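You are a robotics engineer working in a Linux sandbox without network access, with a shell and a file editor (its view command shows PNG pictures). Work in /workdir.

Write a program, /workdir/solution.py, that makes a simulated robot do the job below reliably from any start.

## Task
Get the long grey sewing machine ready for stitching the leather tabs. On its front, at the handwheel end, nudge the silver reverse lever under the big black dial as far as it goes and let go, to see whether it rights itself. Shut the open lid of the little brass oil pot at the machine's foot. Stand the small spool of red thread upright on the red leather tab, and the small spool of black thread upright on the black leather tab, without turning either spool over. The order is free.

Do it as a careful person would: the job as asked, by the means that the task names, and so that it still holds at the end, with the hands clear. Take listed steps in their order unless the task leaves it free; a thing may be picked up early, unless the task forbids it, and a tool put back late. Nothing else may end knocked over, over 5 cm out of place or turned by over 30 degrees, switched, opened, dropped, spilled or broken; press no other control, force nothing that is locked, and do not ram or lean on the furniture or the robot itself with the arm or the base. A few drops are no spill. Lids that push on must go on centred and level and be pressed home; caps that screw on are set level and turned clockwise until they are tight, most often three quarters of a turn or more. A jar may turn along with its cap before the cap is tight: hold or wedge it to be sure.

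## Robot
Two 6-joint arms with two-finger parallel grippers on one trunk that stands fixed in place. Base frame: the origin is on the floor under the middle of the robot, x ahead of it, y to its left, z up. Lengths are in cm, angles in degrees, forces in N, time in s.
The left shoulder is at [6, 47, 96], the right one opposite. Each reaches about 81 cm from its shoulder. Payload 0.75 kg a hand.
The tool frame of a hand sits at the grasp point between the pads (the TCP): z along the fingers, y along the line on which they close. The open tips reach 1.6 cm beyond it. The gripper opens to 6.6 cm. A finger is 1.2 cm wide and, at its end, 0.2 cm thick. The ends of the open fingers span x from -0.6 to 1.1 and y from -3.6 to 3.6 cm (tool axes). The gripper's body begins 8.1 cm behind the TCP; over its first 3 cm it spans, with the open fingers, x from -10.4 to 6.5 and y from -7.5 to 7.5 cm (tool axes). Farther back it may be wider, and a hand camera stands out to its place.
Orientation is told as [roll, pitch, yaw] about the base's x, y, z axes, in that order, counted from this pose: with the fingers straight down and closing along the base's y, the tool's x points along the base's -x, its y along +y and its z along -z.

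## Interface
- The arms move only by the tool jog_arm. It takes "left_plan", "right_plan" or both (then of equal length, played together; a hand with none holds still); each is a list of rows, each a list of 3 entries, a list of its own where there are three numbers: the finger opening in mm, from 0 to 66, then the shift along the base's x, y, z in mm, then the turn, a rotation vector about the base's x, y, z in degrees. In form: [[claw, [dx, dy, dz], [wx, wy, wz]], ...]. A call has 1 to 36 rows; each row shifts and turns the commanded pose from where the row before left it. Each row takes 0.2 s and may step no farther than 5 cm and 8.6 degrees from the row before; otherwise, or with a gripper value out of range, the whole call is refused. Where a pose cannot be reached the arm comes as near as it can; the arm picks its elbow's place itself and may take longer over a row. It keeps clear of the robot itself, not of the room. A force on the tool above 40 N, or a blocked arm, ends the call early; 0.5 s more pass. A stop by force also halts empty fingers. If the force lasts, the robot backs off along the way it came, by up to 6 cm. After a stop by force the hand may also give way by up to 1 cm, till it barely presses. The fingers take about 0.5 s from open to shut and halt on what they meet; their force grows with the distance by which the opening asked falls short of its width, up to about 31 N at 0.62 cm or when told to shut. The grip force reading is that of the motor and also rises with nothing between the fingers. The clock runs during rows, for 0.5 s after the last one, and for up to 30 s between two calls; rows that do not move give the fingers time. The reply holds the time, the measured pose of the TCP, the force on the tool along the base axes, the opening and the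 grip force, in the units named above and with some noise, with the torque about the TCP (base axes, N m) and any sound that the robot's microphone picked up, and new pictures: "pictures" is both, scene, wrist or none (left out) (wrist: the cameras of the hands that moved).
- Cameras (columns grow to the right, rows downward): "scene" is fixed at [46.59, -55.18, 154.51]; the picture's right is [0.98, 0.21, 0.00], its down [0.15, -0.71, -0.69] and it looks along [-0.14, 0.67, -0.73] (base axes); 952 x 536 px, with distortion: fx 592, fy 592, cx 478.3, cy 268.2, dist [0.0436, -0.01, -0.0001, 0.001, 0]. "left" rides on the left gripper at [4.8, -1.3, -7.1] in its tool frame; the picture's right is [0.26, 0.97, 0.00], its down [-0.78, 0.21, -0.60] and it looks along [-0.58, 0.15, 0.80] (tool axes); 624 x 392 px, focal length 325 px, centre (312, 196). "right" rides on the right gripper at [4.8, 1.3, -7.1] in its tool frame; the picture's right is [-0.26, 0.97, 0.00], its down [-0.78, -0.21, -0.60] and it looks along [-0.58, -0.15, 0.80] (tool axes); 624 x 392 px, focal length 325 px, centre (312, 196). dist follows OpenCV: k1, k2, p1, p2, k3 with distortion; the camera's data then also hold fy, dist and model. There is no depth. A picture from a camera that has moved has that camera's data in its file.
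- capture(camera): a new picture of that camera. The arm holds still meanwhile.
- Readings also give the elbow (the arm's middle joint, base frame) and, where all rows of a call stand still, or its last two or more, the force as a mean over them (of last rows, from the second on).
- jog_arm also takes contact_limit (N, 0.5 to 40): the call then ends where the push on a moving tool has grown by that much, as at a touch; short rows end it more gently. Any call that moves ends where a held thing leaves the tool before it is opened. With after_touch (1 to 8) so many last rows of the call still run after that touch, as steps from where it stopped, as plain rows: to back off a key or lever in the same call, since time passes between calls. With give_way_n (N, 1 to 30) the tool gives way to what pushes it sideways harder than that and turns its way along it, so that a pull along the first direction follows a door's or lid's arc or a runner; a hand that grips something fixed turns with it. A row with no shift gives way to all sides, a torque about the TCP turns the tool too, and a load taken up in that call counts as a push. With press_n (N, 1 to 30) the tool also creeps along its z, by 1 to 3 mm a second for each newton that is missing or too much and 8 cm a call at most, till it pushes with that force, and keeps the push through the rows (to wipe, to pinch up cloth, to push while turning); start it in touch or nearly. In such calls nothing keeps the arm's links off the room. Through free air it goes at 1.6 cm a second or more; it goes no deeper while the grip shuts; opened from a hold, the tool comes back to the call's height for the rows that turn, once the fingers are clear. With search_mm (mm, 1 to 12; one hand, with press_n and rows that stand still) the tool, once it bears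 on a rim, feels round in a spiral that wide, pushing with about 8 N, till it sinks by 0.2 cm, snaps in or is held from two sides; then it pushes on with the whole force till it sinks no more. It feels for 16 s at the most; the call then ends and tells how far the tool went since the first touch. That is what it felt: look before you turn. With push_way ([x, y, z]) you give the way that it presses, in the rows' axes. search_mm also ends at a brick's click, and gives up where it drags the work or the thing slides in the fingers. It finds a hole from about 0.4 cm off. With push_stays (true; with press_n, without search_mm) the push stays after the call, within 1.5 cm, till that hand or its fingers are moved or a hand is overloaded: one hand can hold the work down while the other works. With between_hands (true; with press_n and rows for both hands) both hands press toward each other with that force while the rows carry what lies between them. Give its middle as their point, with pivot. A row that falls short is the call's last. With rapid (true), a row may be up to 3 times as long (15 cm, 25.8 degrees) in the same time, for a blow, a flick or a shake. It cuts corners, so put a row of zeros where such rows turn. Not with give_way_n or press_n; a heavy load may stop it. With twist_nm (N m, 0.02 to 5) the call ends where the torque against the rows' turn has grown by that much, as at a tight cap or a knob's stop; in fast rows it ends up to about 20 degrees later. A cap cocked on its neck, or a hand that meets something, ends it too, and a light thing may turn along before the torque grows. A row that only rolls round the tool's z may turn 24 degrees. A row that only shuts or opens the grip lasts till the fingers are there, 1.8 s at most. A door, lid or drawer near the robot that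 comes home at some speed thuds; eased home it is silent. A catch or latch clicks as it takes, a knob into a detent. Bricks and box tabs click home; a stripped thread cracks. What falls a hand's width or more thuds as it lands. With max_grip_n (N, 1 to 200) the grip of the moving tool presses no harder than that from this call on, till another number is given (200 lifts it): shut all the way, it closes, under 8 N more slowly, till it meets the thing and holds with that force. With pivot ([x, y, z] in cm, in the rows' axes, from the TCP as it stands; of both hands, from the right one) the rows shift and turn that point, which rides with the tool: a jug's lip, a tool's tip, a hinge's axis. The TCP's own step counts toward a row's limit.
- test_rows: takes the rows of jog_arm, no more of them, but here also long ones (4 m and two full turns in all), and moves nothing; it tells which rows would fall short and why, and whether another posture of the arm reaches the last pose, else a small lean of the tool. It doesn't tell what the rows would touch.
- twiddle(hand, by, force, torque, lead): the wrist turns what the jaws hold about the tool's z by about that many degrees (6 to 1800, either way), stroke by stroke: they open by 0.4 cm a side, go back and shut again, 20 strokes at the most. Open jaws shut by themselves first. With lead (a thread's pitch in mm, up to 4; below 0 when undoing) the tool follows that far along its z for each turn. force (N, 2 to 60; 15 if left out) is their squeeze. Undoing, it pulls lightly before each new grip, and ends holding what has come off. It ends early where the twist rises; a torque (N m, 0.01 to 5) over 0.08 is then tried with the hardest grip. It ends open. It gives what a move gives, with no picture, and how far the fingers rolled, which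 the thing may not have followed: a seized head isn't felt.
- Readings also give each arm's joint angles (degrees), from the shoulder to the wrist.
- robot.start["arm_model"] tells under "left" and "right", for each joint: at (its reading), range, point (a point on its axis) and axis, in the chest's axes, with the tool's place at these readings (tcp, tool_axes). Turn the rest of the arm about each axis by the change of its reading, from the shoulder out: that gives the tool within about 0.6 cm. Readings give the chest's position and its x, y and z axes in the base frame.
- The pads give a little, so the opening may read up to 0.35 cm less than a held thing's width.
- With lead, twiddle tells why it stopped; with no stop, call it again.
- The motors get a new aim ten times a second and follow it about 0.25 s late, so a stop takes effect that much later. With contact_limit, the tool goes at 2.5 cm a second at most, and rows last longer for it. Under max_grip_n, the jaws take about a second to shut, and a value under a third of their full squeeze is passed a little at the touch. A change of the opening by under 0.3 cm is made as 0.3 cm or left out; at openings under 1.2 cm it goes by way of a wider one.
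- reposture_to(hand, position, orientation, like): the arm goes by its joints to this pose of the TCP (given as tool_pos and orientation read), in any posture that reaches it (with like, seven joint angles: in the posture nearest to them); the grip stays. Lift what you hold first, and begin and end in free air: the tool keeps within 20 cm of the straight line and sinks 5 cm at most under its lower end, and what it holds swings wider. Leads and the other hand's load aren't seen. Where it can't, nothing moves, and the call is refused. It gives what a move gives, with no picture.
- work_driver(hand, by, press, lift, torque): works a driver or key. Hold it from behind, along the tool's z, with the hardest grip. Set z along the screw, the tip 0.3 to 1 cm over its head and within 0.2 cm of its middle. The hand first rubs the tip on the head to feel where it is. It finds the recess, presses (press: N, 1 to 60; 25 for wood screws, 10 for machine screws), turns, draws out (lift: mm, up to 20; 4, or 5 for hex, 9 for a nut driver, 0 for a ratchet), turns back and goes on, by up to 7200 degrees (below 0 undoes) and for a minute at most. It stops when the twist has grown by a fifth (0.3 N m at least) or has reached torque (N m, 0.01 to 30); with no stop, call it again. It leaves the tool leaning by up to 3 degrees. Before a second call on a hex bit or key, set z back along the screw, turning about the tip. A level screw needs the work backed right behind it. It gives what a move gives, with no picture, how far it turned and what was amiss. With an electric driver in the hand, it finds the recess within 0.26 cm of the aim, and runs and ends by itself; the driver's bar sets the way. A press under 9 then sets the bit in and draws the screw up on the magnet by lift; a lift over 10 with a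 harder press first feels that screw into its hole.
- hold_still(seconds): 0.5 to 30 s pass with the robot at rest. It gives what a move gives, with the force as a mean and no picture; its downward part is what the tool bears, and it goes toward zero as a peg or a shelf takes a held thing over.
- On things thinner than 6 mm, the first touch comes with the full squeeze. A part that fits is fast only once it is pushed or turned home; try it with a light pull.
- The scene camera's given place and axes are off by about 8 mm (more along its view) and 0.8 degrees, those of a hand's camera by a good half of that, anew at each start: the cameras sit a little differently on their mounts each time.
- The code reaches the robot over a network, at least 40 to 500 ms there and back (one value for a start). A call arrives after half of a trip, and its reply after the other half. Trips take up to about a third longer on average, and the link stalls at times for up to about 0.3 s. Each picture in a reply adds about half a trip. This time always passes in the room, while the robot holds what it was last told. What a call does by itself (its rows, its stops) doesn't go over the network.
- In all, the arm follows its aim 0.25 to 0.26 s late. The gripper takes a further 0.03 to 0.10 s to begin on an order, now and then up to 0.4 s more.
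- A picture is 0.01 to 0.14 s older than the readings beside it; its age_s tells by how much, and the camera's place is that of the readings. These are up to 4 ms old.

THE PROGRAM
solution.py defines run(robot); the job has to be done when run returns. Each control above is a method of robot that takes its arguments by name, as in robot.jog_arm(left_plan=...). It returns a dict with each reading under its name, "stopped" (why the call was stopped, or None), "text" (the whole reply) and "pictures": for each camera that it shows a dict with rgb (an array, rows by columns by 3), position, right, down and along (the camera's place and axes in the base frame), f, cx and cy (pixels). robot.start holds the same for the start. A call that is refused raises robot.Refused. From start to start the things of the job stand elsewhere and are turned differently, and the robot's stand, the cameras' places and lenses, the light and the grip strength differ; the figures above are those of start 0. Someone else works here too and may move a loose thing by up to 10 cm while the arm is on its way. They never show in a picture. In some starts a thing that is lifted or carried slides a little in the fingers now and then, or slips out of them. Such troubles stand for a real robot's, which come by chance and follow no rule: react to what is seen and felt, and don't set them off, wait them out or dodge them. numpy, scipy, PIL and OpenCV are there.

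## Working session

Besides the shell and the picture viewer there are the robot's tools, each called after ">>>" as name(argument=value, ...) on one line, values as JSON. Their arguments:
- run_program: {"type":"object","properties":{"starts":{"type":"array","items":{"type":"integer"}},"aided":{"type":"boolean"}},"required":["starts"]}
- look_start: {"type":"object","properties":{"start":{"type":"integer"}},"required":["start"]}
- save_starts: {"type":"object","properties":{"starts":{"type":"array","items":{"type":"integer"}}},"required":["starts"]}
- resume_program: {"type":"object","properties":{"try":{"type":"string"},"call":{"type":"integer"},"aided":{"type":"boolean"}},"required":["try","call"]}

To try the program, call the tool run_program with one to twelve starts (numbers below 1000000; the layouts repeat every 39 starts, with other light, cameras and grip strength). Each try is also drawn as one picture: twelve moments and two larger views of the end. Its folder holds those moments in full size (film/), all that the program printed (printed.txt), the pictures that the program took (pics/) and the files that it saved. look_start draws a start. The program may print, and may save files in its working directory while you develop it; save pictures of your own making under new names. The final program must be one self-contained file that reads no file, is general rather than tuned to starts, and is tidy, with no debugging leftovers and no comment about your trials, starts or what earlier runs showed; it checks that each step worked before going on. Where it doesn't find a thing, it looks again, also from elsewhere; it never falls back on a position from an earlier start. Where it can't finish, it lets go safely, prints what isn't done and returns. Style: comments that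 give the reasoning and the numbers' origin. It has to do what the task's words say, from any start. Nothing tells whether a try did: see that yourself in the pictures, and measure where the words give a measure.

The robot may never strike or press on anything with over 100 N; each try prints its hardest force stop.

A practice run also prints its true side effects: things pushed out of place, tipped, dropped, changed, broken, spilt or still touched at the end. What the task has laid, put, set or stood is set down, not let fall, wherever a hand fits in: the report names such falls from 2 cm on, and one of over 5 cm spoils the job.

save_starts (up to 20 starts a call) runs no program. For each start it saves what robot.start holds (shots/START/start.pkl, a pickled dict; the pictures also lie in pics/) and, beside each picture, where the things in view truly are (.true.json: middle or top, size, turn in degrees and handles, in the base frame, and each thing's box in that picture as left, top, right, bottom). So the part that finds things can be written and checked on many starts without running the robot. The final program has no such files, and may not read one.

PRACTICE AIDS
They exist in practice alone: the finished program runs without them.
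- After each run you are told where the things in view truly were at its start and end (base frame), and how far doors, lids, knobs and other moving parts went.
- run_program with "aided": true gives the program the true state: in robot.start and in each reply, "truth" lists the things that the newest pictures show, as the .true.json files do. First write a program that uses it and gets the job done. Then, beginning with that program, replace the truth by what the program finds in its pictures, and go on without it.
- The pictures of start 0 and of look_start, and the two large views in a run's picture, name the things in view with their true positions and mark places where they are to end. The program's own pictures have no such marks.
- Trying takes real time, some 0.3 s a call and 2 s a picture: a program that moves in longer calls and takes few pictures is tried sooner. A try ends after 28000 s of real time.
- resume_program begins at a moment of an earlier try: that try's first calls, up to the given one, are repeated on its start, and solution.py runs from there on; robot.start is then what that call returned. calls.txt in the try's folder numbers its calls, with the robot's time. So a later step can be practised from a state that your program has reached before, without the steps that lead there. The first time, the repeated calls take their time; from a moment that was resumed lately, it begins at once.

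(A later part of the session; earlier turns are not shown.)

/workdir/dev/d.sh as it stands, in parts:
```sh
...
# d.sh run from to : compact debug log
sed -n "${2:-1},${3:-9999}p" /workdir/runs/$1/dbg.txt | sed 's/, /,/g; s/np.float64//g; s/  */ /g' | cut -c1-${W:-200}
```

```bash
cd /workdir && cat dev/p1_vision.py
```

```text
"""Ready the sewing machine: try the reverse lever, shut the oil pot, stand the spools on their tabs.

Lengths are in cm and angles in degrees, in the base frame unless said otherwise.

The hands lie some degrees and millimetres from where the motors say, so nothing is reached
for blindly. Each thing is found by fitting its outline in a hand camera's picture; its known
size gives its distance, and the look is repeated from closer by, where the error no longer tells.
"""
import copy
import itertools
from collections import namedtuple

import cv2
import numpy as np
from scipy.ndimage import map_coordinates
from scipy.spatial.transform import Rotation

X, Y, UP = np.eye(3)
DEBUG = []


# ---------------------------------------------------------------------------------------------
# Shapes
# ---------------------------------------------------------------------------------------------

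def turn(vector):
    """The rotation matrix of a rotation vector in degrees."""
    return Rotation.from_rotvec(vector, degrees=True).as_matrix()


def turn_between(old, new):
    """The rotation vector, in degrees, that takes the axes `old` to `new`."""
    return Rotation.from_matrix(new @ old.T).as_rotvec(degrees=True)


def unit(vectors):
    return vectors / np.maximum(np.linalg.norm(vectors, axis=-1, keepdims=True), 1e-9)


def ring(middle, axis, radius, count=36):
    """Points on a circle about `axis`."""
    first = unit(np.cross(axis, [0.36, 0.48, 0.8]))
    second = np.cross(unit(axis), first)
    angles = np.linspace(0, 2 * np.pi, count, endpoint=False)[:, None]
    return middle + radius * (np.cos(angles) * first + np.sin(angles) * second)


def cylinder(one_end, other_end, radius):
    axis = other_end - one_end
    return np.vstack([ring(one_end, axis, radius), ring(other_end, axis, radius)])


def grid(*values):
    return np.array(list(itertools.product(*values)), float)


# A convex body, given by points, that shows higher (sign 1) or lower (sign -1) than its
# surroundings in one layer of a picture. In a list of parts, the earlier ones hide the later.
Part = namedtuple("Part", "points layer sign")

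# The sizes below were measured in close pictures; they are the things' own, not places.
# The machine's are told from the table top under the middle of the oil pot. The robot faces the
# machine's front squarely, so x runs into that front and y from the handwheel to the needle.
POT_RADIUS, POT_FOOT, POT_RIM, LID_TOP = 2.24, 0.25, 6.5, 6.78
LID_HINGE = np.array([0.0, 2.56, 6.6])       # the hinge runs along x
DIAL_FACE = np.array([0.6, 10.86, 10.5])
DIAL_RADIUS, DIAL_DEPTH = 2.68, 1.8
LEVER_PIVOT = np.array([4.7, 11.86, 5.0])    # the lever turns about y, its paddle going down
PADDLE = np.array([-1.0, 11.86, 5.45])       # the middle of its top, which is 2.2 by 3.8
SPOOL_RADIUS, SPOOL_HEIGHT = 1.4, 4.3
THREAD_RADIUS = 1.28
# Half a spool's profile, as distance from its end and radius; the two halves are alike.
FLANGE_PROFILE = [(0.0, SPOOL_RADIUS), (0.37, SPOOL_RADIUS), (0.53, 1.0)]
THREAD_PROFILE = [(0.53, 1.0), (0.72, THREAD_RADIUS)]
BORE_RADIUS = 0.29
TAB_LENGTH, TAB_WIDTH, TAB_THICKNESS = 11.0, 6.0, 0.3
FULL_OPEN = 6.6

# A finger, in tool axes, as cross-sections: z, then its span in x, then its span outward
# from the pad. The tip lies 1.6 beyond the TCP, a little to the camera's side of it.
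FINGER = [(1.6, (-0.15, 0.85), (0.03, 0.18)),
          (-1.0, (-1.04, 1.36), (0.26, 1.37)),
          (-5.0, (-2.7, 2.3), (0.2, 3.5))]


def finger(side, opening, sections=FINGER):
    """The corners of one finger (side 1 or -1), in tool axes."""
    return np.vstack([grid(span, side * (opening / 2 + np.array(out)), [z])
                      for z, span, out in sections])


def machine_parts(origin, pot_top):
    return [Part(origin + cylinder(POT_FOOT * UP, pot_top * UP, POT_RADIUS), "brass", 1),
            Part(origin + cylinder(DIAL_FACE, DIAL_FACE + DIAL_DEPTH * X, DIAL_RADIUS), "light", -1)]


def spool_hull(foot, axis=UP):
    return cylinder(foot, foot + SPOOL_HEIGHT * axis, SPOOL_RADIUS)


def spool_parts(foot, axis=UP):
    """Bore, upper flange, thread and lower flange. Red thread is dark in green light, too."""
    circle = ring(0.0, axis, 1.0)

    def from_foot(profile):
        return np.vstack([foot + height * axis + radius * circle for height, radius in profile])

    def from_top(profile):
        return from_foot([(SPOOL_HEIGHT - depth, radius) for depth, radius in profile])

    return [Part(from_top([(0.0, BORE_RADIUS)]), "light", -1),
            Part(from_top(FLANGE_PROFILE), "light", 1),
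            Part(np.vstack([from_top(THREAD_PROFILE), from_foot(THREAD_PROFILE)]), "light", -1),
            Part(from_foot(FLANGE_PROFILE), "light", 1)]


def tab_parts(colour, middle, yaw):
    """The tab as a rectangle with corners rounded by 0.8, its length along `yaw`."""
    corner = 0.8
    shape = np.vstack([ring(point, UP, corner, 16) for point in grid(
        np.array([-1, 1]) * (TAB_LENGTH / 2 - corner), np.array([-1, 1]) * (TAB_WIDTH / 2 - corner),
        [0, -TAB_THICKNESS])])
    points = middle + shape @ turn(yaw * UP).T
    return [Part(points, "red", 1) if colour == "red" else Part(points, "light", -1)]


# ---------------------------------------------------------------------------------------------
# Pictures, and fitting outlines in them
# ---------------------------------------------------------------------------------------------

class Picture:
    """A hand camera's picture, with the camera at `eye` and its right, down, along in `axes`."""

    def __init__(self, data, eye, axes, pivot):
        self.eye, self.axes, self.pivot = eye, axes, pivot
        self.focal = data["f"]
        self.centre = np.array([data["cx"], data["cy"]]) - 0.5
        rgb = cv2.GaussianBlur(data["rgb"].astype(np.float32), (0, 0), 0.7)
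        # Table and machine are near white: the palest sixth of the picture gives exposure and cast.
        palest = rgb.min(axis=2)
        rgb = rgb / rgb[palest >= np.percentile(palest, 84)].mean(axis=0)
        red, green, blue = np.moveaxis(np.log(rgb + 0.06), 2, 0)   # 0.06 damps grain in the dark
        self.layers = {
            "light": rgb[..., 1],
            "shade": green,
            "red": red - green,
            # Brass has green over blue like the yellow table leaf, but red over green as well.
            "brass": green - blue + 1.5 * np.minimum(red - green, 0.25),
            "may be red": 1.0 * (red - green > 0.25),
            "may be black": 1.0 * (red - green < 0.2) * (rgb[..., 1] < 0.6),
        }
        self.hidden = np.zeros(palest.shape, np.uint8)

    def project(self, points, lean=None):
        """Pixels of points; `lean` turns the camera about the TCP by that rotation vector."""
        if lean is not None:
            points = self.pivot + (points - self.pivot) @ turn(lean)
        local = (points - self.eye) @ self.axes.T
        return local[..., :2] / np.maximum(local[..., 2:], 0.5) * self.focal + self.centre

    def hide(self, points):
        """Leave out what a convex body covers, with a rim for blur and small errors."""
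        hull = cv2.convexHull(np.round(self.project(points)).astype(np.int32))
        cv2.fillConvexPoly(self.hidden, hull, 1)
        cv2.polylines(self.hidden, [hull], True, 1, 9)

    def shows(self, pixels):
        height, width = self.hidden.shape
        column, row = np.moveaxis(np.round(pixels).astype(int), -1, 0)
        inside = (column >= 2) & (column < width - 2) & (row >= 2) & (row < height - 2)
        return inside & (self.hidden[row.clip(0, height - 1), column.clip(0, width - 1)] == 0)

    def read(self, layer, pixels):
        return map_coordinates(self.layers[layer], [pixels[..., 1], pixels[..., 0]],
                               order=1, mode="nearest")

    def probe(self, layer, points, lean=None):
        """The layer's values where these points show, masked where they don't."""
        pixels = self.project(points, lean)
        return np.ma.array(self.read(layer, pixels), mask=~self.shows(pixels))

    def rays(self, chosen, step):
        """Directions through every step-th pixel that is chosen and not hidden."""
        row, column = np.nonzero((chosen & (self.hidden == 0))[::step, ::step])
        flat = (np.c_[column, row] * step - self.centre) / self.focal
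        return unit(np.c_[flat, np.ones(len(flat))] @ self.axes)


def trace(picture, parts, lean):
    """Samples along the parts' visible outlines, each tied to a point between two corners.

    Gives the corners' indices (into all the parts' points), the share of the way between them,
    the outward normals and the part's number; and for each part the share of it that shows.
    """
    rows, in_view, hulls, offset = [], [], [], 0
    for number, part in enumerate(parts):
        pixels = picture.project(part.points, lean)
        first = cv2.convexHull(pixels.astype(np.float32), returnPoints=False)[:, 0]
        second = np.roll(first, -1)
        edges = pixels[second] - pixels[first]
        lengths = np.linalg.norm(edges, axis=1)
        normals = unit(edges[:, ::-1] * [1, -1])
        count = int(np.clip(lengths.sum() / 3, 8, 64))
        along = (np.arange(count) + 0.5) / count * lengths.sum()
        edge = np.searchsorted(np.cumsum(lengths), along)
        share = 1 - (np.cumsum(lengths)[edge] - along) / np.maximum(lengths[edge], 1e-9)
        samples = pixels[first[edge]] + share[:, None] * edges[edge]
        free = np.ones(count, bool)
        for corners, outward in hulls:
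            free &= ((samples[:, None] - corners) * outward).sum(axis=2).max(axis=1) > 1.5
        keep = free & picture.shows(samples)
        in_view.append(keep.sum() / max(free.sum(), 1))
        rows.append((offset + first[edge][keep], offset + second[edge][keep], share[keep, None],
                     normals[edge][keep], np.full(keep.sum(), number)))
        hulls.append((pixels[first], normals))
        offset += len(part.points)
    return [np.concatenate(column) for column in zip(*rows)], np.array(in_view)


def nearest_edges(picture, part, pixels, normals, reach):
    """For each sample, how far along its normal the part's edge lies, and how strong it is."""
    steps = np.arange(-reach - 1, reach + 1.01, 0.5)
    values = part.sign * picture.read(part.layer, pixels[:, None] + steps[:, None] * normals[:, None])
    drop, steps = values[:, :-4] - values[:, 4:], steps[2:-2]
    best = (drop * np.exp(-0.7 * (steps / reach) ** 2)).argmax(axis=1).clip(1, len(steps) - 2)
    before, peak, after = (drop[np.arange(len(best)), best + k] for k in (-1, 0, 1))
    bend = np.minimum(before - 2 * peak + after, -1e-6)
    return steps[best] + 0.5 * np.clip(0.5 * (before - after) / bend, -1, 1), peak


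# values: the shape's numbers; lean: the hand's turn beyond what was assumed; in_view and
# matched: for each part, the share of its outline that shows, and of that, that lies on an edge.
Fit = namedtuple("Fit", "values lean in_view matched")


def fit_outlines(picture, shape, guess, spread, lean_spread, reach):
    """Adjust the numbers of `shape(values)` till its parts' outlines lie on the picture's edges.

    `spread` is how far each number may be expected to be off, `lean_spread` the same for the
    hand's direction, and `reach` (cm) how far from the outlines edges are sought at first.
    """
    prior = np.r_[np.zeros(3), guess]
    spread = np.r_[np.full(3, lean_spread), spread]
    state = prior.copy()
    distance = np.linalg.norm(shape(guess)[0].points.mean(axis=0) - picture.eye)
    for shrink in (1, 0.8, 0.6, 0.45, 0.3, 0.2, 0.1, 0):
        window = max(3.0, shrink * reach * picture.focal / distance)
        parts = shape(state[3:])
        (first, second, share, normals, owner), in_view = trace(picture, parts, state[:3])

        def pixels_at(trial):
            points = np.vstack([part.points for part in shape(trial[3:])])
            return picture.project(points[first] * (1 - share) + points[second] * share, trial[:3])

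        pixels = pixels_at(state)
        offset, strength = np.zeros((2, len(owner)))
        for number, part in enumerate(parts):
            own = owner == number
            offset[own], strength[own] = nearest_edges(picture, part, pixels[own], normals[own], window)
        slopes = np.stack([((pixels_at(state + step) - pixels) * normals).sum(axis=1) / 1e-3
                           for step in 1e-3 * np.eye(len(state))], axis=1)
        change = np.zeros(len(state))
        for _ in range(4):
            # Faint and far-off edges count little. Neighbours err alike, hence 2 px a sample.
            miss = offset - slopes @ change
            weight = np.clip(strength / 0.15, 0, 1) / (1 + (3 * miss / window) ** 2) / 2.0 ** 2
            change = np.linalg.solve(slopes.T @ (weight[:, None] * slopes) + np.diag(spread ** -2.0),
                                     slopes.T @ (weight * offset) - (state - prior) / spread ** 2)
        state = state + change
    good = (np.abs(offset - slopes @ change) < 1.5) & (strength > 0.03)
    matched = [good[owner == number].sum() / max((owner == number).sum(), 1) for number in range(len(parts))]
    return Fit(state[3:], state[:3], in_view, np.array(matched))


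def best_apart(places, scores, least, apart, count):
    """Indices of the best-scoring places, no two of them closer than `apart`."""
    scores, chosen = np.ma.filled(scores, -np.inf).copy(), []
    while len(chosen) < count and len(scores) and scores.max() > least:
        chosen.append(scores.argmax())
        scores[np.linalg.norm(places - places[chosen[-1]], axis=1) < apart] = -np.inf
    return chosen


# ---------------------------------------------------------------------------------------------
# Finding the things: a few probes score every likely place, then the outlines confirm the best
# ---------------------------------------------------------------------------------------------

def find_camera_shift(picture):
    """How far the camera sits from its given place on the hand, judged by the open fingertips.

    The picture is in tool axes. Gives the shift and the share of the tips' outlines matched.
    """
    def shape(shift):
        return [Part(finger(side, FULL_OPEN, FINGER[:2]) - shift, "light", -1) for side in (1, -1)]

    (first, second, share, normals, _), _ = trace(picture, shape(np.zeros(3)), None)
    points = np.vstack([part.points for part in shape(np.zeros(3))])
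    real = np.maximum(points[first, 2], points[second, 2]) > 0   # not the cut across the finger
    samples = (points[first] * (1 - share) + points[second] * share)[real][::2]
    normals = normals[real][::2]
    shifts = grid(*[np.arange(-1.4, 1.41, 0.1)] * 3)             # the mount errs by 0.35 each way
    pixels = picture.project(samples - shifts[:, None])
    contrast = picture.read("shade", pixels + 3 * normals) - picture.read("shade", pixels - 3 * normals)
    best = shifts[contrast.clip(-0.5, 0.5).mean(axis=1).argmax()]
    for side in (1, -1):
        picture.hide(finger(side, FULL_OPEN, FINGER[1:]) - best)
    fit = fit_outlines(picture, shape, best, np.full(3, 0.5), 0.01, 0.15)
    return fit.values, fit.matched.min()


def fit_machine(picture, pot_top, guess, spread, lean_spread):
    fit = fit_outlines(picture, lambda origin: machine_parts(origin, pot_top), guess,
                       np.full(3, spread), lean_spread, 0.6 + 0.3 * spread)
    DEBUG.append(("machine", fit.matched, fit.in_view))
    return fit if fit.in_view.min() > 0.45 and fit.matched.min() > 0.55 else None


def fit_dial(picture):
    """The fit of the machine by its dial alone, from so near that the pot is out of the picture."""
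    fit = fit_outlines(picture, lambda origin: machine_parts(origin, POT_RIM)[1:], np.zeros(3),
                       np.ones(3), 0.5, 1.2)
    return fit if fit.in_view[0] > 0.6 and fit.matched[0] > 0.5 else None


def find_machine(picture, pot_top, lean_spread):
    """The fit of the brass pot with the black dial beside it, or None."""
    rays = picture.rays(picture.layers["brass"] > 0.75, 3)
    if not len(rays):
        return None
    rays = rays[::1 + len(rays) // 1500]
    middles = (picture.eye + np.geomspace(11, 75, 36)[:, None, None] * rays).reshape(-1, 3)
    origins = middles - 3.4 * UP
    across = unit(np.cross(UP, middles - picture.eye))[:, None]
    inner, outer = (middles[:, None] + offsets[:, :1] * across + offsets[:, 1:] * UP for offsets in
                    (grid([-1.6, 0, 1.6], [-3, -1, 1]), grid([-3.2, 3.2], [-1, 1])))
    pot = picture.probe("brass", inner).clip(0, 0.9).mean(axis=1) - picture.probe("brass", outer).mean(axis=1)
    face = picture.probe("shade", origins[:, None] + ring(DIAL_FACE, X, 1.4, 6))
    wall = picture.probe("shade", origins[:, None] + ring(DIAL_FACE + X, X, 4.0, 8))
    dial = (wall.mean(axis=1) - face.mean(axis=1) - wall.std(axis=1) / 2).clip(-1, 1.2)
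    for index in best_apart(origins, pot + dial, 0.7, 2.0, 5):
        fit = fit_machine(picture, pot_top, origins[index], 3.0, lean_spread)
        if fit:
            return fit
    return None


def lever_swing(before, after):
    """By how many degrees the lever is lower in the picture `after` than in `before`, or None.
    Silver on grey has no clear outline, so the glints on and around the paddle are matched."""
    patch = PADDLE + grid(np.linspace(-1.5, 1.0, 26), np.linspace(-1.6, 1.6, 9), [0])
    pattern, angles = before.probe("light", patch), np.arange(-4, 27)
    swung = LEVER_PIVOT + (patch - LEVER_PIVOT) @ turn(angles[:, None] * Y)
    likeness = np.ma.filled([np.ma.corrcoef(pattern, seen)[0, 1] for seen in after.probe("light", swung)], 0)
    DEBUG.append(("lever", likeness))
    return angles[likeness.argmax()] if likeness.max() > 0.5 else None


def lid_looks_shut(picture):
    """No brass shows where a lid open by 25 degrees or more would, and the outline of pot and lid
    together fits an opening of under 4 degrees, which is twice what that fit errs by."""
    def shape(values):
        pot, dial = machine_parts(values[:3], POT_RIM)
        lid = (cylinder(POT_RIM * UP, LID_TOP * UP, POT_RADIUS) - LID_HINGE) @ turn(values[3] * X)
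        return [pot._replace(points=np.vstack([pot.points, values[:3] + LID_HINGE + lid])), dial]

    # Even edge-on, the lid gives 0.7 in the brass layer; the grey machine behind it stays under 0.2.
    above = picture.probe("brass", LID_HINGE + turn(-np.arange(25, 130)[:, None] * X) @ (-4.0 * Y))
    fit = fit_outlines(picture, shape, [0, 0, 0, 4], [1, 1, 1, 15], 1.5, 1.0)
    DEBUG.append(("lid", above.count() / above.size, above.max(), fit.values[3], fit.matched[0], fit.in_view[0]))
    return bool(above.count() > above.size / 2 and above.max() < 0.5 and fit.values[3] < 4)


# Probes on a spool: radius, angles from the side that faces the camera, heights.
ON_THREAD = (THREAD_RADIUS, [-40, 0, 40], [1.6, 2.5])
ON_TOP = (0.95, range(0, 360, 45), [SPOOL_HEIGHT])
ON_FOOT = (1.35, [-50, 0, 50], [0.3])
IN_BORE = (0, [0], [SPOOL_HEIGHT])
BESIDE = (1.9, [-90, 90], [2.0])


def probe_spools(picture, layer, feet, probes, lean=None):
    """A row of the layer's values for each place at which a spool is taken to stand."""
    radius, angles, heights = probes
    toward = unit((picture.eye - feet) * [1, 1, 0])[:, None]
    angle, height = grid(np.radians(angles), heights).T[..., None]
    outward = np.cos(angle) * toward + np.sin(angle) * np.cross(UP, toward)
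    return picture.probe(layer, feet[:, None] + radius * outward + height * UP, lean)


def spool_scores(picture, feet):
    """How much each place looks like a standing spool: dark thread between white flanges."""
    thread, top, foot, bore, beside = (probe_spools(picture, "shade", feet, probes)
                                       for probes in (ON_THREAD, ON_TOP, ON_FOOT, IN_BORE, BESIDE))
    thread, top = thread.max(axis=1), top.min(axis=1)
    # What is beside the spool counts little, since a tab is as dark as the thread.
    gains = ((1.2, foot.mean(axis=1) - thread), (0.4, top - bore[:, 0]), (0.25, beside.min(axis=1) - thread))
    return (top - thread).clip(-1, 0.7) + sum(weight * np.ma.filled(gain.clip(-0.6, 0.6), 0.0)
                                              for weight, gain in gains)


def fit_spool(picture, colour, guess, lean_spread):
    """The foot of the spool of this colour, if it stands about there; else None."""
    fit = fit_outlines(picture, spool_parts, guess, [2, 2, 0.8], lean_spread, 0.6)

    def seen(layer, probes):
        return np.ma.filled(np.ma.median(probe_spools(picture, layer, fit.values[None], probes, fit.lean)), np.nan)

    # A spool matches by 0.6 or more, and its flanges are over twice as light as its thread.
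    shaped = fit.in_view[1:3].min() > 0.6 and fit.matched[1:].mean() > 0.52
    flanged = all(seen("shade", flange) - seen("shade", ON_THREAD) > 0.6 for flange in (ON_TOP, ON_FOOT))
    coloured = seen("red", ON_THREAD) > 0.3 if colour == "red" else seen("red", ON_THREAD) < 0.15
    DEBUG.append((colour, fit.matched, fit.in_view, np.array([seen("shade", q) for q in (ON_THREAD, ON_TOP, ON_FOOT)])))
    return fit.values if shaped and flanged and coloured else None


def fit_held_spool(picture, foot, axis):
    """Foot and axis of the spool in the fingers, from about where it should be; else None."""
    def axis_of(values):
        return turn(np.r_[values[3:], 0]) @ axis

    whole = copy.copy(picture)
    whole.hidden = np.zeros_like(picture.hidden)   # from the camera, the spool is before the fingers
    fit = fit_outlines(whole, lambda values: spool_parts(values[:3], axis_of(values)),
                       np.r_[foot, 0, 0], [1, 1, 1, 10, 10], 0.01, 0.6)
    DEBUG.append(("held", fit.matched, fit.in_view))
    return (fit.values[:3], axis_of(fit.values)) if fit.matched[1:].mean() > 0.5 else None


def find_spool(picture, colour, lean_spread):
    """The foot of the standing spool of this colour, or None."""
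    # Any pixel of the colour may be the thread's near side, half way up. That is tried at three
    # levels, since the hand's height is in doubt. Far off and at a graze, too little is seen.
    rays = picture.rays(picture.layers["may be " + colour] > 0.5, 2)
    rays = rays[rays[:, 2] < -0.2]
    sides = np.vstack([picture.eye + rays * (level - picture.eye[2]) / rays[:, 2:] for level in (1, 2, 3)])
    sides = sides[np.linalg.norm(sides - picture.eye, axis=1) < 45]
    feet = sides - 2.0 * UP - THREAD_RADIUS * unit((picture.eye - sides) * [1, 1, 0])
    for index in best_apart(unit(feet - picture.eye), spool_scores(picture, feet), 0.7, 0.025, 8):
        foot = fit_spool(picture, colour, feet[index], lean_spread)
        if foot is not None:
            return foot
    return None


Tab = namedtuple("Tab", "middle yaw")   # the middle of its upper face; the way its length runs


def fit_tab(picture, colour, guess, lean_spread, least_in_view):
    """The tab of this colour, if it lies about there; else None."""
    values = np.r_[guess.middle, guess.yaw]
    for reach in (1.5, 0.8):   # the second round frees a side that had caught on a shadow
        fit = fit_outlines(picture, lambda values: tab_parts(colour, values[:3], values[3]),
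                           np.r_[values[:2], guess.middle[2], values[3]], [2, 2, 0.6, 15], lean_spread, reach)
        values = fit.values
    if fit.in_view[0] < least_in_view or fit.matched[0] < 0.6:
        return None
    # Its face must have the colour and be even: its grain is up to 0.06, the black cords' from 0.17.
    tab = Tab(values[:3], values[3])
    face = tab.middle + grid(np.linspace(-4.6, 4.6, 24), np.linspace(-2.2, 2.2, 12), [0]) @ turn(tab.yaw * UP).T
    red, shade = (picture.probe(layer, face, fit.lean).compressed() for layer in ("red", "shade"))
    if len(red) < 20:
        return None
    grain = np.median(np.abs(np.diff(shade)))
    DEBUG.append((colour, np.median(red), np.median(shade), grain, fit.matched[0], fit.in_view[0]))
    coloured = np.median(red) > 0.25 if colour == "red" else -0.1 < np.median(red) < 0.2 and np.median(shade) < -0.4
    return tab if coloured and grain < 0.09 else None


def find_tab(picture, colour, lean_spread):
    """The leather tab of this colour, or None."""
    layer, sign = ("red", 1) if colour == "red" else ("shade", -1)
    middles = np.r_[picture.eye[:2], TAB_THICKNESS] + grid(*[np.arange(-45, 45, 0.8)] * 2, [0])
    share = picture.probe("may be " + colour, middles[:, None] + ring(0, UP, 2.4, 8)).mean(axis=1)
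    steep = unit(middles - picture.eye)[:, 2] < -0.5   # seen flatter, a tab is a strip like any dark edge
    places = np.array([np.r_[middle, yaw] for middle in middles[steep & (share.filled(0) > 0.5)]
                       for yaw in range(0, 180, 10)]).reshape(-1, 4)
    if not len(places):
        return None
    axes = np.transpose(turn(places[:, 3:] * UP), (0, 2, 1))
    # Probes lie about 0.8 within and without the tab's edge. Leather is even; the cords are not.
    inner = grid([-4.6, -2.3, 0, 2.3, 4.6], [-2.1, 0, 2.1], [0])
    outer = np.vstack([grid([-4.5, -1.5, 1.5, 4.5], [-3.9, 3.9], [0]), grid([-6.4, 6.4], [-2, 0, 2], [0])])
    within, without = (sign * picture.probe(layer, places[:, None, :3] + offsets @ axes)
                       for offsets in (inner, outer))
    usual = np.ma.median(within, axis=1)[:, None]
    scores = (usual - without).clip(-0.3, 0.6).sum(axis=1) / len(outer) \
        - 1.5 * np.abs(within - usual).clip(0, 0.5).mean(axis=1)
    for index in best_apart(places[:, :3], scores, 0.12, 2.5, 5):
        tab = fit_tab(picture, colour, Tab(places[index, :3], places[index, 3]), lean_spread, 0.6)
        if tab:
            return tab
    return None
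```

```bash
cd /workdir && cat dev/p0_debug.py dev/p2_room.py dev/p3_hand.py
```

```text
import pickle, time
LOG, PICS, NOTES = [], [], []
import io
DBG = io.StringIO()
def dbg(*a):
    print(file=DBG, *[np.round(x, 2).tolist() if isinstance(x, (np.ndarray, float)) else x for x in a])
TRUE = {}
def truth_line(rep):
    o = []
    for x in rep.get('truth', []):
        if x['name'] == 'reverse lever':
            TRUE['o'] = np.array(x['pivot']) - [4.7, 8.36, 5]
    origin = TRUE.get('o', np.zeros(3))
    for x in rep.get("truth", []):
        if x["name"] in ("reverse lever", "oil reservoir lid"):
            o.append(f"{x['name'][:3]}={x['now']}")
        if x["name"] == "thread spool":
            o.append(f"sp{np.round(x['centre'] - origin, 1).tolist()}t{x['tilt']}".replace(" ", ""))
    return " ".join(o)
def dbg_jog(h):
    r = h.reply
    dbg("  jog", h.side[0], len(LOG) - 2, "t", r["time_s"], "tcp", h.tcp, "lag", h.aim - h.tcp, "rot", np.round(turn_between(h.told_axes, h.aim_axes)).astype(int), "F", np.round(r[h.side + "_wrist_force"]).astype(int), "w", h.width,
        "j", np.round(r[h.side + "_joint angles"][4:]).astype(int), r["stopped"] or "", [v for k, v in r.items() if "reach" in k] or "", [l for l in r["text"].split("\n") if "sound" in l or "hear" in l] or "", truth_line(r))
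def keep_picture(h, reply):
    if PICS and PICS[-1][4] == len(LOG) - 2 and PICS[-1][0] == h.side:
        return
    r = dict(reply); r["pictures"] = {h.side: dict(reply["pictures"][h.side])}
    PICS.append((h.side, r, h.camera_shift, h.lean, len(LOG) - 2, {"origin": h.origin}))
def tag(**k):
    PICS[-1][-1].update(k)
def dump():
    open('dbg.txt', 'w').write(DBG.getvalue())
    for p in PICS:
        c = p[1]["pictures"][p[0]]
        c["rgb"] = cv2.imencode(".png", c["rgb"])[1]
    pickle.dump(([(s, {k: v for k, v in r.items() if k != "pictures"}) for s, r in LOG], PICS), open("log.pkl", "wb"))


# ---------------------------------------------------------------------------------------------
# Room for the hand: the arms keep clear of the robot only, so the rest is reckoned here
# ---------------------------------------------------------------------------------------------

class Trouble(Exception):
    """A step cannot go on; the text says why."""


class OutOfReach(Trouble):
    """A move was not begun, for want of reach or room."""


FINGERS_DOWN = np.diag([-1.0, 1.0, -1.0])
TIPS = np.array([0.35, 0.0, 1.6])   # the middle of the shut fingertips, in tool axes
# By the arm's model: from the wrist to the TCP; upper arm and forearm, which are about equal.
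HAND_LENGTH, ARM_LENGTH = 20.0, 60.6

# A box between two corners, or, with an axis (0, 1 or 2), the cylinder that fills that box.
Solid = namedtuple("Solid", "low high axis")

MACHINE_SOLIDS = [Solid((2.6, -4.9, 0), (16.2, 17, 8.2), None),       # foot
                  Solid((2.6, -2.9, 0), (16.2, 90, 22.5), None),      # pillar and arm
                  Solid((2.5, -10.8, 11), (13.3, -7.6, 21.8), 1),     # handwheel
                  Solid((4.7, -7.6, 13.2), (11.1, -2.9, 19.6), 1),    # its hub
                  Solid((0.6, 8.1, 7.8), (2.6, 13.6, 13.2), 0)]       # dial
FITTING_SOLIDS = [Solid((-2.3, -2.3, 0), (2.3, 2.3, 7.0), 2),         # oil pot
                  Solid((-2.1, 8, 4.6), (2.6, 13.8, 5.5), None)]      # lever
OPEN_LID_SOLID = Solid((-2.3, 2.3, 6), (2.3, 4.8, 12.4), None)

# The hand behind its fingers, in tool axes.
HAND_BOXES = [((-3.8, -7.5, -11.5), (2.5, 7.5, -8.1)),       # rails
              ((2.5, -2.8, -9.5), (6.5, 2.8, -6.6)),         # camera
              ((-9.6, -2.3, -14.0), (-3.8, 2.3, -8.9)),      # the housing opposite it
              ((-10.7, -2.3, -13.0), (-9.6, 2.3, -10.6)),    # and that housing's nose
              ((-4.0, -4.0, -23.0), (4.0, 4.0, -11.5))]      # wrist


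def pointing(yaw, tilt):
    """Tool axes with the fingers tilted from straight down toward `yaw`, closing level."""
    return turn(yaw * UP) @ turn(-tilt * Y) @ FINGERS_DOWN


def spool_solid(foot):
    return Solid(foot - SPOOL_RADIUS * (X + Y), foot + SPOOL_RADIUS * (X + Y) + SPOOL_HEIGHT * UP, 2)


def hand_points(opening):
    """Points over the hand's surface, in tool axes, close enough that no spool fits between."""
    points = []
    for low, high in HAND_BOXES:
        box = grid(*[np.linspace(a, b, int((b - a) / 1.8) + 2) for a, b in zip(low, high)])
        points.append(box[((box == low) | (box == high)).any(axis=1)])
    for side in (1, -1):
        corners = finger(side, opening, FINGER + [(-8.1, *FINGER[-1][1:])]).reshape(-1, 4, 3)
        edges = np.linspace(corners[:-1], corners[1:], 4).reshape(-1, 4, 3)
        points += [edges.reshape(-1, 3), (edges + edges[:, [1, 3, 0, 2]]).reshape(-1, 3) / 2]
    return np.vstack(points)


def clearance(points, solids):
    """The least distance from any of the points to any of the solids; below 0 inside one."""
    least = np.inf
    for low, high, axis in solids:
        offset, half = points - np.add(low, high) / 2, np.subtract(high, low) / 2
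        outside = np.abs(offset) - half
        if axis is not None:
            radial = np.linalg.norm(np.delete(offset, axis, -1), axis=-1) - half[axis - 1]
            outside = np.stack([outside[..., axis], radial], axis=-1)
        distance = np.linalg.norm(outside.clip(0), axis=-1) + outside.max(axis=-1).clip(None, 0)
        least = min(least, distance.min())
    return least


def in_plain_view(picture, foot, solids):
    """Whether a spool standing there would be near, whole in the picture and behind nothing."""
    outline = cylinder(foot, foot + SPOOL_HEIGHT * UP, SPOOL_RADIUS + 0.5)
    return (np.linalg.norm(foot - picture.eye) < 35 and picture.shows(picture.project(outline)).all()
            and clearance(np.linspace(picture.eye, foot + UP, 30), solids) > SPOOL_RADIUS)


def ease(hand, positions, axes):
    """The arm's least margin over these poses of the TCP, in steps of 2 cm of reach or 3 to 10
    degrees of a joint. It is 0 a little short of each limit. Near full stretch the joints' friction
    alone reads as a force that ends a move; and with the wrist within 12 degrees of straight, the
    joints on either side of it would have to whirl round."""
    axes = axes @ hand.lean.T
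    wrists = positions - HAND_LENGTH * axes[..., 2] - hand.shoulder
    reach = np.linalg.norm(wrists, axis=1, keepdims=True)
    slope = np.arcsin(wrists[:, 2:] / reach) - np.arccos((reach / ARM_LENGTH).clip(0, 1))
    outward = unit(wrists * [1, 1, 0])
    forearm, level = np.cos(slope) * outward + np.sin(slope) * UP, np.cross(UP, outward)
    from_forearm = np.stack([np.cross(level, forearm), level, forearm], axis=1) @ axes
    twist, bend, roll = np.abs(Rotation.from_matrix(from_forearm).as_euler("ZYZ", degrees=True)).T
    return min((ARM_LENGTH - 1.5 - reach.max()) / 2, (reach.min() - 16) / 2, (bend.min() - 12) / 3,
               (120 - bend.max()) / 3, (160 - twist.max()) / 10, (165 - roll.max()) / 10)


Stance = namedtuple("Stance", "merit room yaw tilt")


def best_stance(hand, stops, points, solids, tilt, asides):
    """The best yaw for a hand so tilted, whose TCP has to pass through `stops(yaw, tilt)`.

    Room and ease count up to 3 cm, well over what the looks leave in doubt. `asides` are the
    turns to be tried, counted from pointing away from the shoulder; the first is preferred.
    """
    best = Stance(-np.inf, -np.inf, 0.0, tilt)
    outward = stops(0.0, tilt)[0] - hand.shoulder
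    for aside in asides:
        yaw = np.degrees(np.arctan2(outward[1], outward[0])) + aside
        axes, path = pointing(yaw, tilt), stops(yaw, tilt)
        margin = ease(hand, path, axes)
        cost = 0.015 * abs(aside - asides[0]) + 0.3 * max(3.0 - margin, 0)
        if margin > 0 and 3.0 - cost > best.merit:
            room = clearance(path[:, None] + points @ axes.T, solids)
            best = max(best, Stance(min(room, 3.0) - cost, room, yaw, tilt))
    return best


def route(hand, position, axes, points, solids, level=False):
    """Poses 4 cm and 12 degrees apart at most, on the shortest way there with one corner that
    leaves 2.5 cm of room and some ease, or as much as its ends do. Unless the hand has to stay
    `level`, the corner may be raised, with the fingers lowered to keep the wrist bent."""
    def margins(path, turned):
        cloud = path[:, None] + points @ np.transpose(turned, (0, 2, 1))
        return np.array([clearance(np.vstack([cloud, (cloud[1:] + cloud[:-1]) / 2]), solids),
                         ease(hand, path, turned)])

    def leg(start, start_axes, end, end_axes):
        rotation = turn_between(start_axes, end_axes)
        count = int(max(np.linalg.norm(end - start) / 4, np.linalg.norm(rotation) / 12)) + 1
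        shares = np.arange(1, count + 1)[:, None] / count
        return start + shares * (end - start), turn(shares * rotation) @ start_axes

    at_ends = np.minimum(margins(hand.tcp[None], hand.axes[None]), margins(position[None], axes[None]))
    wanted = np.minimum([2.5, 1.0], at_ends - 0.3)
    halfway = turn(turn_between(hand.axes, axes) / 2) @ hand.axes
    spread = np.arange(-20, 21, 5)
    detours = grid(spread, spread, [0], [0]) if level else grid(spread, spread, [0, 7], [0, 25])
    best, best_spare = None, np.full(2, -np.inf)
    for *offset, lowering in detours[np.argsort(np.linalg.norm(detours * [1, 1, 1, 0.2], axis=1))]:
        corner = (hand.tcp + position) / 2 + offset, turn(lowering * halfway[:, 1]) @ halfway
        path, turned = map(np.concatenate, zip(leg(hand.tcp, hand.axes, *corner), leg(*corner, position, axes)))
        if ease(hand, path, turned) - wanted[1] > best_spare.min():
            spare = margins(np.vstack([hand.tcp, path]), np.vstack([[hand.axes], turned])) - wanted
            if spare.min() > best_spare.min():
                best, best_spare = list(zip(path, turned)), spare
                dbg("  route", np.array(offset), lowering, spare + wanted)
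        if best_spare.min() >= 0:
            return best
    if (best_spare + wanted < [0.5, -1.0]).any():
        raise OutOfReach(f"there is no free way for the {hand.side} hand")
    return best


# ---------------------------------------------------------------------------------------------
# The hands
# ---------------------------------------------------------------------------------------------

class Hand:
    """One arm with its camera. Places are told from `origin`, which is where this hand last saw
    the machine; axes given to it and taken from it are the hand's true ones."""

    def __init__(self, robot, side):
        self.robot, self.side = robot, side
        start = robot.start
        self.origin = np.zeros(3)
        self.shoulder = np.add(start["chest position"], start["arm_model"][side]["point"][1])
        # Turns from straight out of the shoulder toward facing the machine squarely.
        self.squarer = np.array([20, 30, 40, 10, 50, 60, 0]) * np.sign(self.shoulder[1])
        self.lean = np.eye(3)           # from the axes that the motors tell to the true ones
        self.lean_spread = 3.0          # how well that is known: 2 to 6 degrees to begin with
        self.camera_shift, self.camera_match, self.palest = np.zeros(3), 0.0, None
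        self.opening = FULL_OPEN
        self.note(start)
        self.aim, self.aim_axes = self.tcp, self.told_axes      # the commanded pose
        self.picture()

    def note(self, reply):
        LOG.append((self.side, reply))  # DEBUG
        self.reply = reply
        self.tcp = reply[self.side + "_tool_pos"] - self.origin
        angles = reply[self.side + "_orientation"]
        self.told_axes = Rotation.from_euler("xyz", angles, degrees=True).as_matrix() @ FINGERS_DOWN
        self.width = reply[self.side + "_gripper_width"]
        self.lift = reply[self.side + "_wrist_force"][2]   # the upward push on the tool

    @property
    def axes(self):
        return self.told_axes @ self.lean

    @property
    def tips(self):
        return self.tcp + self.axes @ TIPS

    @property
    def holds(self):
        # The thread is 2.56 thick, the flanges 2.8, and the pads read up to 0.35 less.
        return self.opening == 0 and 1.9 < self.width < 3.2

    def picture(self):
        """The picture of the last reply."""
        data = self.reply["pictures"][self.side]
        given_eye = self.told_axes.T @ (data["position"] - self.origin - self.tcp)
        view = np.array([data["right"], data["down"], data["along"]]) @ self.told_axes
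        if self.camera_match < 0.85 and self.width > FULL_OPEN - 0.1:
            # The fingers stay dark while the ground behind them changes, so the palest value
            # that each pixel has had shows them best.
            self.palest = data["rgb"] if self.palest is None else np.maximum(self.palest, data["rgb"])
            shift, match = find_camera_shift(Picture(dict(data, rgb=self.palest), given_eye, view, np.zeros(3)))
            if match > self.camera_match:
                self.camera_shift, self.camera_match = shift, match
            dbg(self.side, "camera", shift, match)
        self.eye = given_eye + self.camera_shift
        picture = Picture(data, self.tcp + self.axes @ self.eye, view @ self.axes.T, self.tcp)
        for side in (1, -1):
            picture.hide(self.tcp + finger(side, self.width) @ self.axes.T)
        keep_picture(self, self.reply)  # DEBUG
        return picture

    def look(self):
        # A resting row, unlike capture, brings the hand's pose along with the picture.
        self.play(self.rest_rows(), pictures="wrist")
        return self.picture()

    def move_origin(self, shift):
        self.origin, self.shoulder = self.origin + shift, self.shoulder - shift
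        self.tcp, self.aim = self.tcp - shift, self.aim - shift

    def learn(self, fit):
        """Take over what a fit of the machine tells of its place and of the hand's lean."""
        dbg("M", self.side, self.origin + fit.values, fit.values, fit.lean, fit.in_view, fit.matched)
        self.move_origin(fit.values)
        self.lean, self.lean_spread = self.told_axes.T @ turn(fit.lean) @ self.axes, 1.5

    def play(self, rows, **options):
        """Run rows, 36 to a call."""
        for first in range(0, len(rows), 36):
            try:
                self.note(self.robot.jog_arm(**{self.side + "_plan": rows[first:first + 36]}, **options))
                fault = self.reply["stopped"] or "out of reach" in self.reply["text"] and "out of reach"
            except self.robot.Refused as refusal:
                fault = f"refused: {refusal}"
            dbg_jog(self)
            if fault:
                self.aim, self.aim_axes = self.tcp, self.told_axes
                raise Trouble(f"the {self.side} hand's move ended early ({fault})")

    def rows_to(self, position, axes=None, step=3.0):
        """Rows for a straight move of the commanded pose, `step` cm and 6 degrees at most each."""
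        told = self.aim_axes if axes is None else axes @ self.lean.T
        shift, rotation = position - self.aim, turn_between(self.aim_axes, told)
        count = int(max(1, np.ceil(np.linalg.norm(shift) / step), np.ceil(np.linalg.norm(rotation) / 6)))
        self.aim, self.aim_axes = np.array(position, float), told
        return [[10 * self.opening, (10 * shift / count).tolist(), (rotation / count).tolist()]] * count

    def rest_rows(self):
        return [[10 * self.opening, [0, 0, 0], [0, 0, 0]]]

    def go(self, position, axes=None, step=3.0):
        self.play(self.rows_to(position, axes, step))

    def settle(self, position, within, axes=None):
        """Bring the hand itself there: the soft joints trail, so the command moves by the miss."""
        for _ in range(4):
            miss = position - self.tcp
            if np.linalg.norm(miss) < within:
                return
            if np.linalg.norm(self.aim - self.tcp) > 4.5:   # more than friction and load explain
                raise Trouble(f"something holds the {self.side} hand back")
            # Sticking joints come loose with a jerk, so the command goes a little short.
            self.go(self.aim + miss - 0.08 * unit(miss), axes, step=0.8)

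    def press_down(self, step, beyond, lowest, share=0.2):
        """Sink by steps till the command has gone `beyond` cm with the hand following by less than
        that share of each; False if it sinks to the height `lowest` instead. The arm yields a cm
        to 9 N, and unlike the force reading, the stalling is not blurred by the joints' friction."""
        start, free = self.tcp, min(self.aim[2], self.tcp[2] - 0.3)
        drift = np.zeros(3)
        while self.tcp[2] > lowest:
            if free - self.aim[2] > beyond - 0.01 or self.lift > 28:   # calls end at 40 N
                return True
            height = self.tcp[2]
            self.go(self.aim - step * UP - drift / 2, step=0.25)
            drift = np.zeros(3)
            if height - self.tcp[2] > share * step:
                free, drift = self.aim[2], (self.tcp - start) * [1, 1, 0]
        return False

    def grip(self, opening, **options):
        self.opening = opening
        self.play(self.rest_rows(), **options)
```

```bash
cd /workdir && for r in 011_start5 011_start14; do echo == $r; grep -n -B6 -A3 TROUBLE runs/$r/dbg.txt | sed 's/, /,/g; s/np.float64//g; s/  */ /g' | cut -c1-260; done; echo; tail -25 runs/011_start13/dbg.txt | sed 's/, /,/g; s/np.float64//g; s/  */ /g' | cut -c1-260
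```

```text
== 011_start5
164- jog r 91 t 135.4 tcp [0.62,-23.43,6.73] lag [0.56,0.33,-0.09] rot [0,-1,-1] F [-12,-7,4] w 6.58 j [61,22,-77] rev=-0.0 oil=-0.0 sp[5.8,-14.9,2.1]t0 sp[-21.3,0.2,2.6]t2
165- jog r 92 t 136.2 tcp [0.71,-23.34,6.73] lag [0.47,0.24,-0.09] rot [0,-1,-1] F [-12,-6,5] w 6.58 j [61,22,-78] rev=-0.0 oil=-0.0 sp[5.8,-14.9,2.1]t0 sp[-21.3,0.2,2.6]t2
166-spool red [7.06,-15.05,-1.01] [5.57,-14.29,-0.74]
167- jog r 93 t 137.7 tcp [2.35,-18.89,4.68] lag [0.28,0.58,-0.09] rot [0,-1,-1] F [-13,-9,4] w 6.58 j [53,20,-66] rev=-0.0 oil=-0.0 sp[7.9,-20.3,2.1]t0 sp[-21.3,0.2,2.6]t2
168- jog r 94 t 138.6 tcp [2.39,-18.84,4.69] lag [0.24,0.53,-0.1] rot [0,-1,-1] F [-12,-9,4] w 6.58 j [53,20,-66] rev=-0.0 oil=-0.0 sp[7.9,-20.3,2.1]t0 sp[-21.3,0.2,2.6]t2
169-spool red [5.57,-14.29,-0.74] None
170:TROUBLE the red spool is not where it was
171-back_off [0.0,0.0,1.0]
172- jog r 95 t 141.3 tcp [2.15,-18.98,11.35] lag [0.24,0.14,2.84] rot [1,-3,-1] F [-1,1,-8] w 6.58 j [34,30,-46] rev=-0.0 oil=-0.0 sp[7.9,-20.3,2.1]t0 sp[-21.3,0.2,2.6]t2
173- jog r 96 t 142.1 tcp [2.16,-18.99,11.41] lag [0.23,0.15,2.78] rot [1,-3,-1] F [0,1,-8] w 6.58 j [34,30,-46] rev=-0.0 oil=-0.0 sp[7.9,-20.3,2.1]t0 sp[-21.3,0.2,2.6]t2
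== 011_start14
163- jog r 87 t 131.6 tcp [-14.86,-7.64,7.09] lag [0.07,0.56,1.29] rot [1,-2,0] F [7,12,-3] w 6.61 j [-35,21,41] rev=-0.0 oil=-0.0 sp[-12.4,-14.1,2.4]t0 sp[-8.2,-0.9,2.1]t0
164- jog r 88 t 132.5 tcp [-14.85,-7.64,7.1] lag [0.06,0.56,1.28] rot [1,-1,0] F [7,12,-3] w 6.61 j [-36,21,41] rev=-0.0 oil=-0.0 sp[-12.4,-14.1,2.4]t0 sp[-8.2,-0.9,2.1]t0
165-spool black [-7.82,-0.59,-0.12] [-7.23,-0.39,0.5]
166- jog r 89 t 134.1 tcp [-11.25,-4.05,6.41] lag [0.53,0.41,-0.17] rot [0,-1,-1] F [-9,-14,3] w 6.61 j [-29,23,33] rev=-0.0 oil=-0.0 sp[-12.4,-14.1,2.4]t0 sp[-13.4,-1.0,2.1]t0
167- jog r 90 t 135.0 tcp [-11.2,-4.01,6.4] lag [0.48,0.37,-0.16] rot [0,-1,-1] F [-9,-15,3] w 6.61 j [-29,23,33] rev=-0.0 oil=-0.0 sp[-12.4,-14.1,2.4]t0 sp[-13.3,-1.0,2.1]t0
168-spool black [-7.23,-0.39,0.5] None
169:TROUBLE the black spool is not where it was
170-back_off [0.0,0.0,1.0]
171- jog r 91 t 137.8 tcp [-11.4,-4.39,13.17] lag [0.2,0.38,2.73] rot [2,-2,-1] F [-1,1,-9] w 6.61 j [-19,35,22] rev=-0.0 oil=-0.0 sp[-12.4,-14.1,2.4]t0 sp[-13.3,-0.9,2.1]t0
172- jog r 92 t 138.7 tcp [-11.41,-4.39,13.23] lag [0.21,0.38,2.67] rot [2,-2,-1] F [1,0,-8] w 6.61 j [-19,35,22] rev=-0.0 oil=-0.0 sp[-12.4,-14.1,2.4]t0 sp[-13.3,-0.9,2.1]t0

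 jog r 110 t 175.2 tcp [-21.18,1.86,3.1] lag [0.2,-0.04,-0.73] rot [-1,-1,0] F [0,0,8] w 2.06 j [5,59,0] rev=-0.0 oil=-0.0 sp[-19.4,-15.3,2.4]t0 sp[-21.7,0.9,2.5]t2
 jog r 111 t 176.3 tcp [-21.17,1.89,3.1] lag [0.19,-0.07,-1.08] rot [-1,-1,0] F [4,10,13] w 2.06 j [5,59,0] rev=-0.0 oil=-0.0 sp[-19.4,-15.3,2.4]t0 sp[-21.7,0.9,2.5]t2
down [-21.17,1.89,3.1] 1.88 True
 jog r 112 t 177.3 tcp [-21.21,1.82,3.11] lag [0.23,-0.0,-0.39] rot [-1,-1,0] F [-6,-11,4] w 2.06 j [5,59,0] rev=-0.0 oil=-0.0 sp[-19.4,-15.3,2.4]t0 sp[-21.7,0.8,2.5]t2
 jog r 113 t 178.7 tcp [-21.25,1.67,2.85] lag [0.27,0.15,-0.13] rot [-1,-1,0] F [2,5,5] w 6.61 j [5,59,0] rev=-0.0 oil=-0.0 sp[-19.4,-15.3,2.4]t0 sp[-21.6,0.9,2.6]t3
rest [-0.25,0.07,-0.53]
back_off [0.0,0.0,1.0]
 jog r 114 t 181.5 tcp [-21.43,1.36,9.65] lag [0.18,0.31,2.7] rot [2,-2,0] F [0,0,-8] w 6.61 j [5,74,1] rev=-0.0 oil=-0.0 sp[-19.4,-15.3,2.4]t0 sp[-21.6,0.9,2.6]t3
look_at right [-21.13,1.03,3.74] 22 [3.0,11.0,71.7,10.0]
 route [0.0,0.0,0.0] 0.0 [3.95,0.65]
 jog r 115 t 183.1 tcp [-24.72,-5.34,13.62] lag [0.17,-0.24,1.57] rot [1,-2,0] F [9,19,0] w 6.61 j [6,74,-6] rev=-0.0 oil=-0.0 sp[-19.4,-15.3,2.4]t0 sp[-21.6,0.9,2.6]t3
 jog r 116 t 184.1 tcp [-24.8,-5.53,13.54] lag [0.25,-0.05,1.65] rot [1,-2,0] F [9,20,0] w 6.61 j [6,74,-6] rev=-0.0 oil=-0.0 sp[-19.4,-15.3,2.4]t0 sp[-21.6,0.9,2.6]t3
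spool black [-21.4,1.13,0.0] [-21.78,1.85,0.22]
tab black [-21.13,1.03,0.74,90.04] [-21.46,1.2,0.71,90.89]
INSPECT black [0.34,0.45,-0.0] True
look_at right [-19.2,-14.47,3.32] 22 [3.0,10.9,63.3,10.0]
 route [0.0,0.0,0.0] 0.0 [8.07,2.86]
 jog r 117 t 186.6 tcp [-23.77,-20.39,14.1] lag [0.17,-0.15,0.7] rot [1,-2,0] F [9,11,2] w 6.61 j [7,63,-10] rev=-0.0 oil=-0.0 sp[-19.4,-15.3,2.4]t0 sp[-21.6,0.9,2.6]t3
 jog r 118 t 187.6 tcp [-23.8,-20.52,14.06] lag [0.2,-0.02,0.74] rot [1,-2,0] F [8,13,0] w 6.61 j [7,63,-11] rev=-0.0 oil=-0.0 sp[-19.4,-15.3,2.4]t0 sp[-21.6,0.9,2.6]t3
spool red [-19.08,-14.28,-0.04] [-19.08,-14.32,-0.03]
spool black [-21.78,1.85,0.22] [-21.6,2.43,0.62]
tab red [-19.2,-14.47,0.32,1.01] [-19.21,-14.5,0.29,0.93]
INSPECT red [0.0,0.01,0.0] True
 route [0.0,0.0,0.0] 0.0 [10.16,6.43]
 jog r 119 t 192.6 tcp [-22.88,-53.35,29.8] lag [0.03,-0.14,-0.07] rot [-1,0,0] F [-4,1,-8] w 6.61 j [4,101,1] rev=-0.0 oil=-0.0 sp[-19.4,-15.3,2.4]t0 sp[-21.6,0.9,2.6]t3
```

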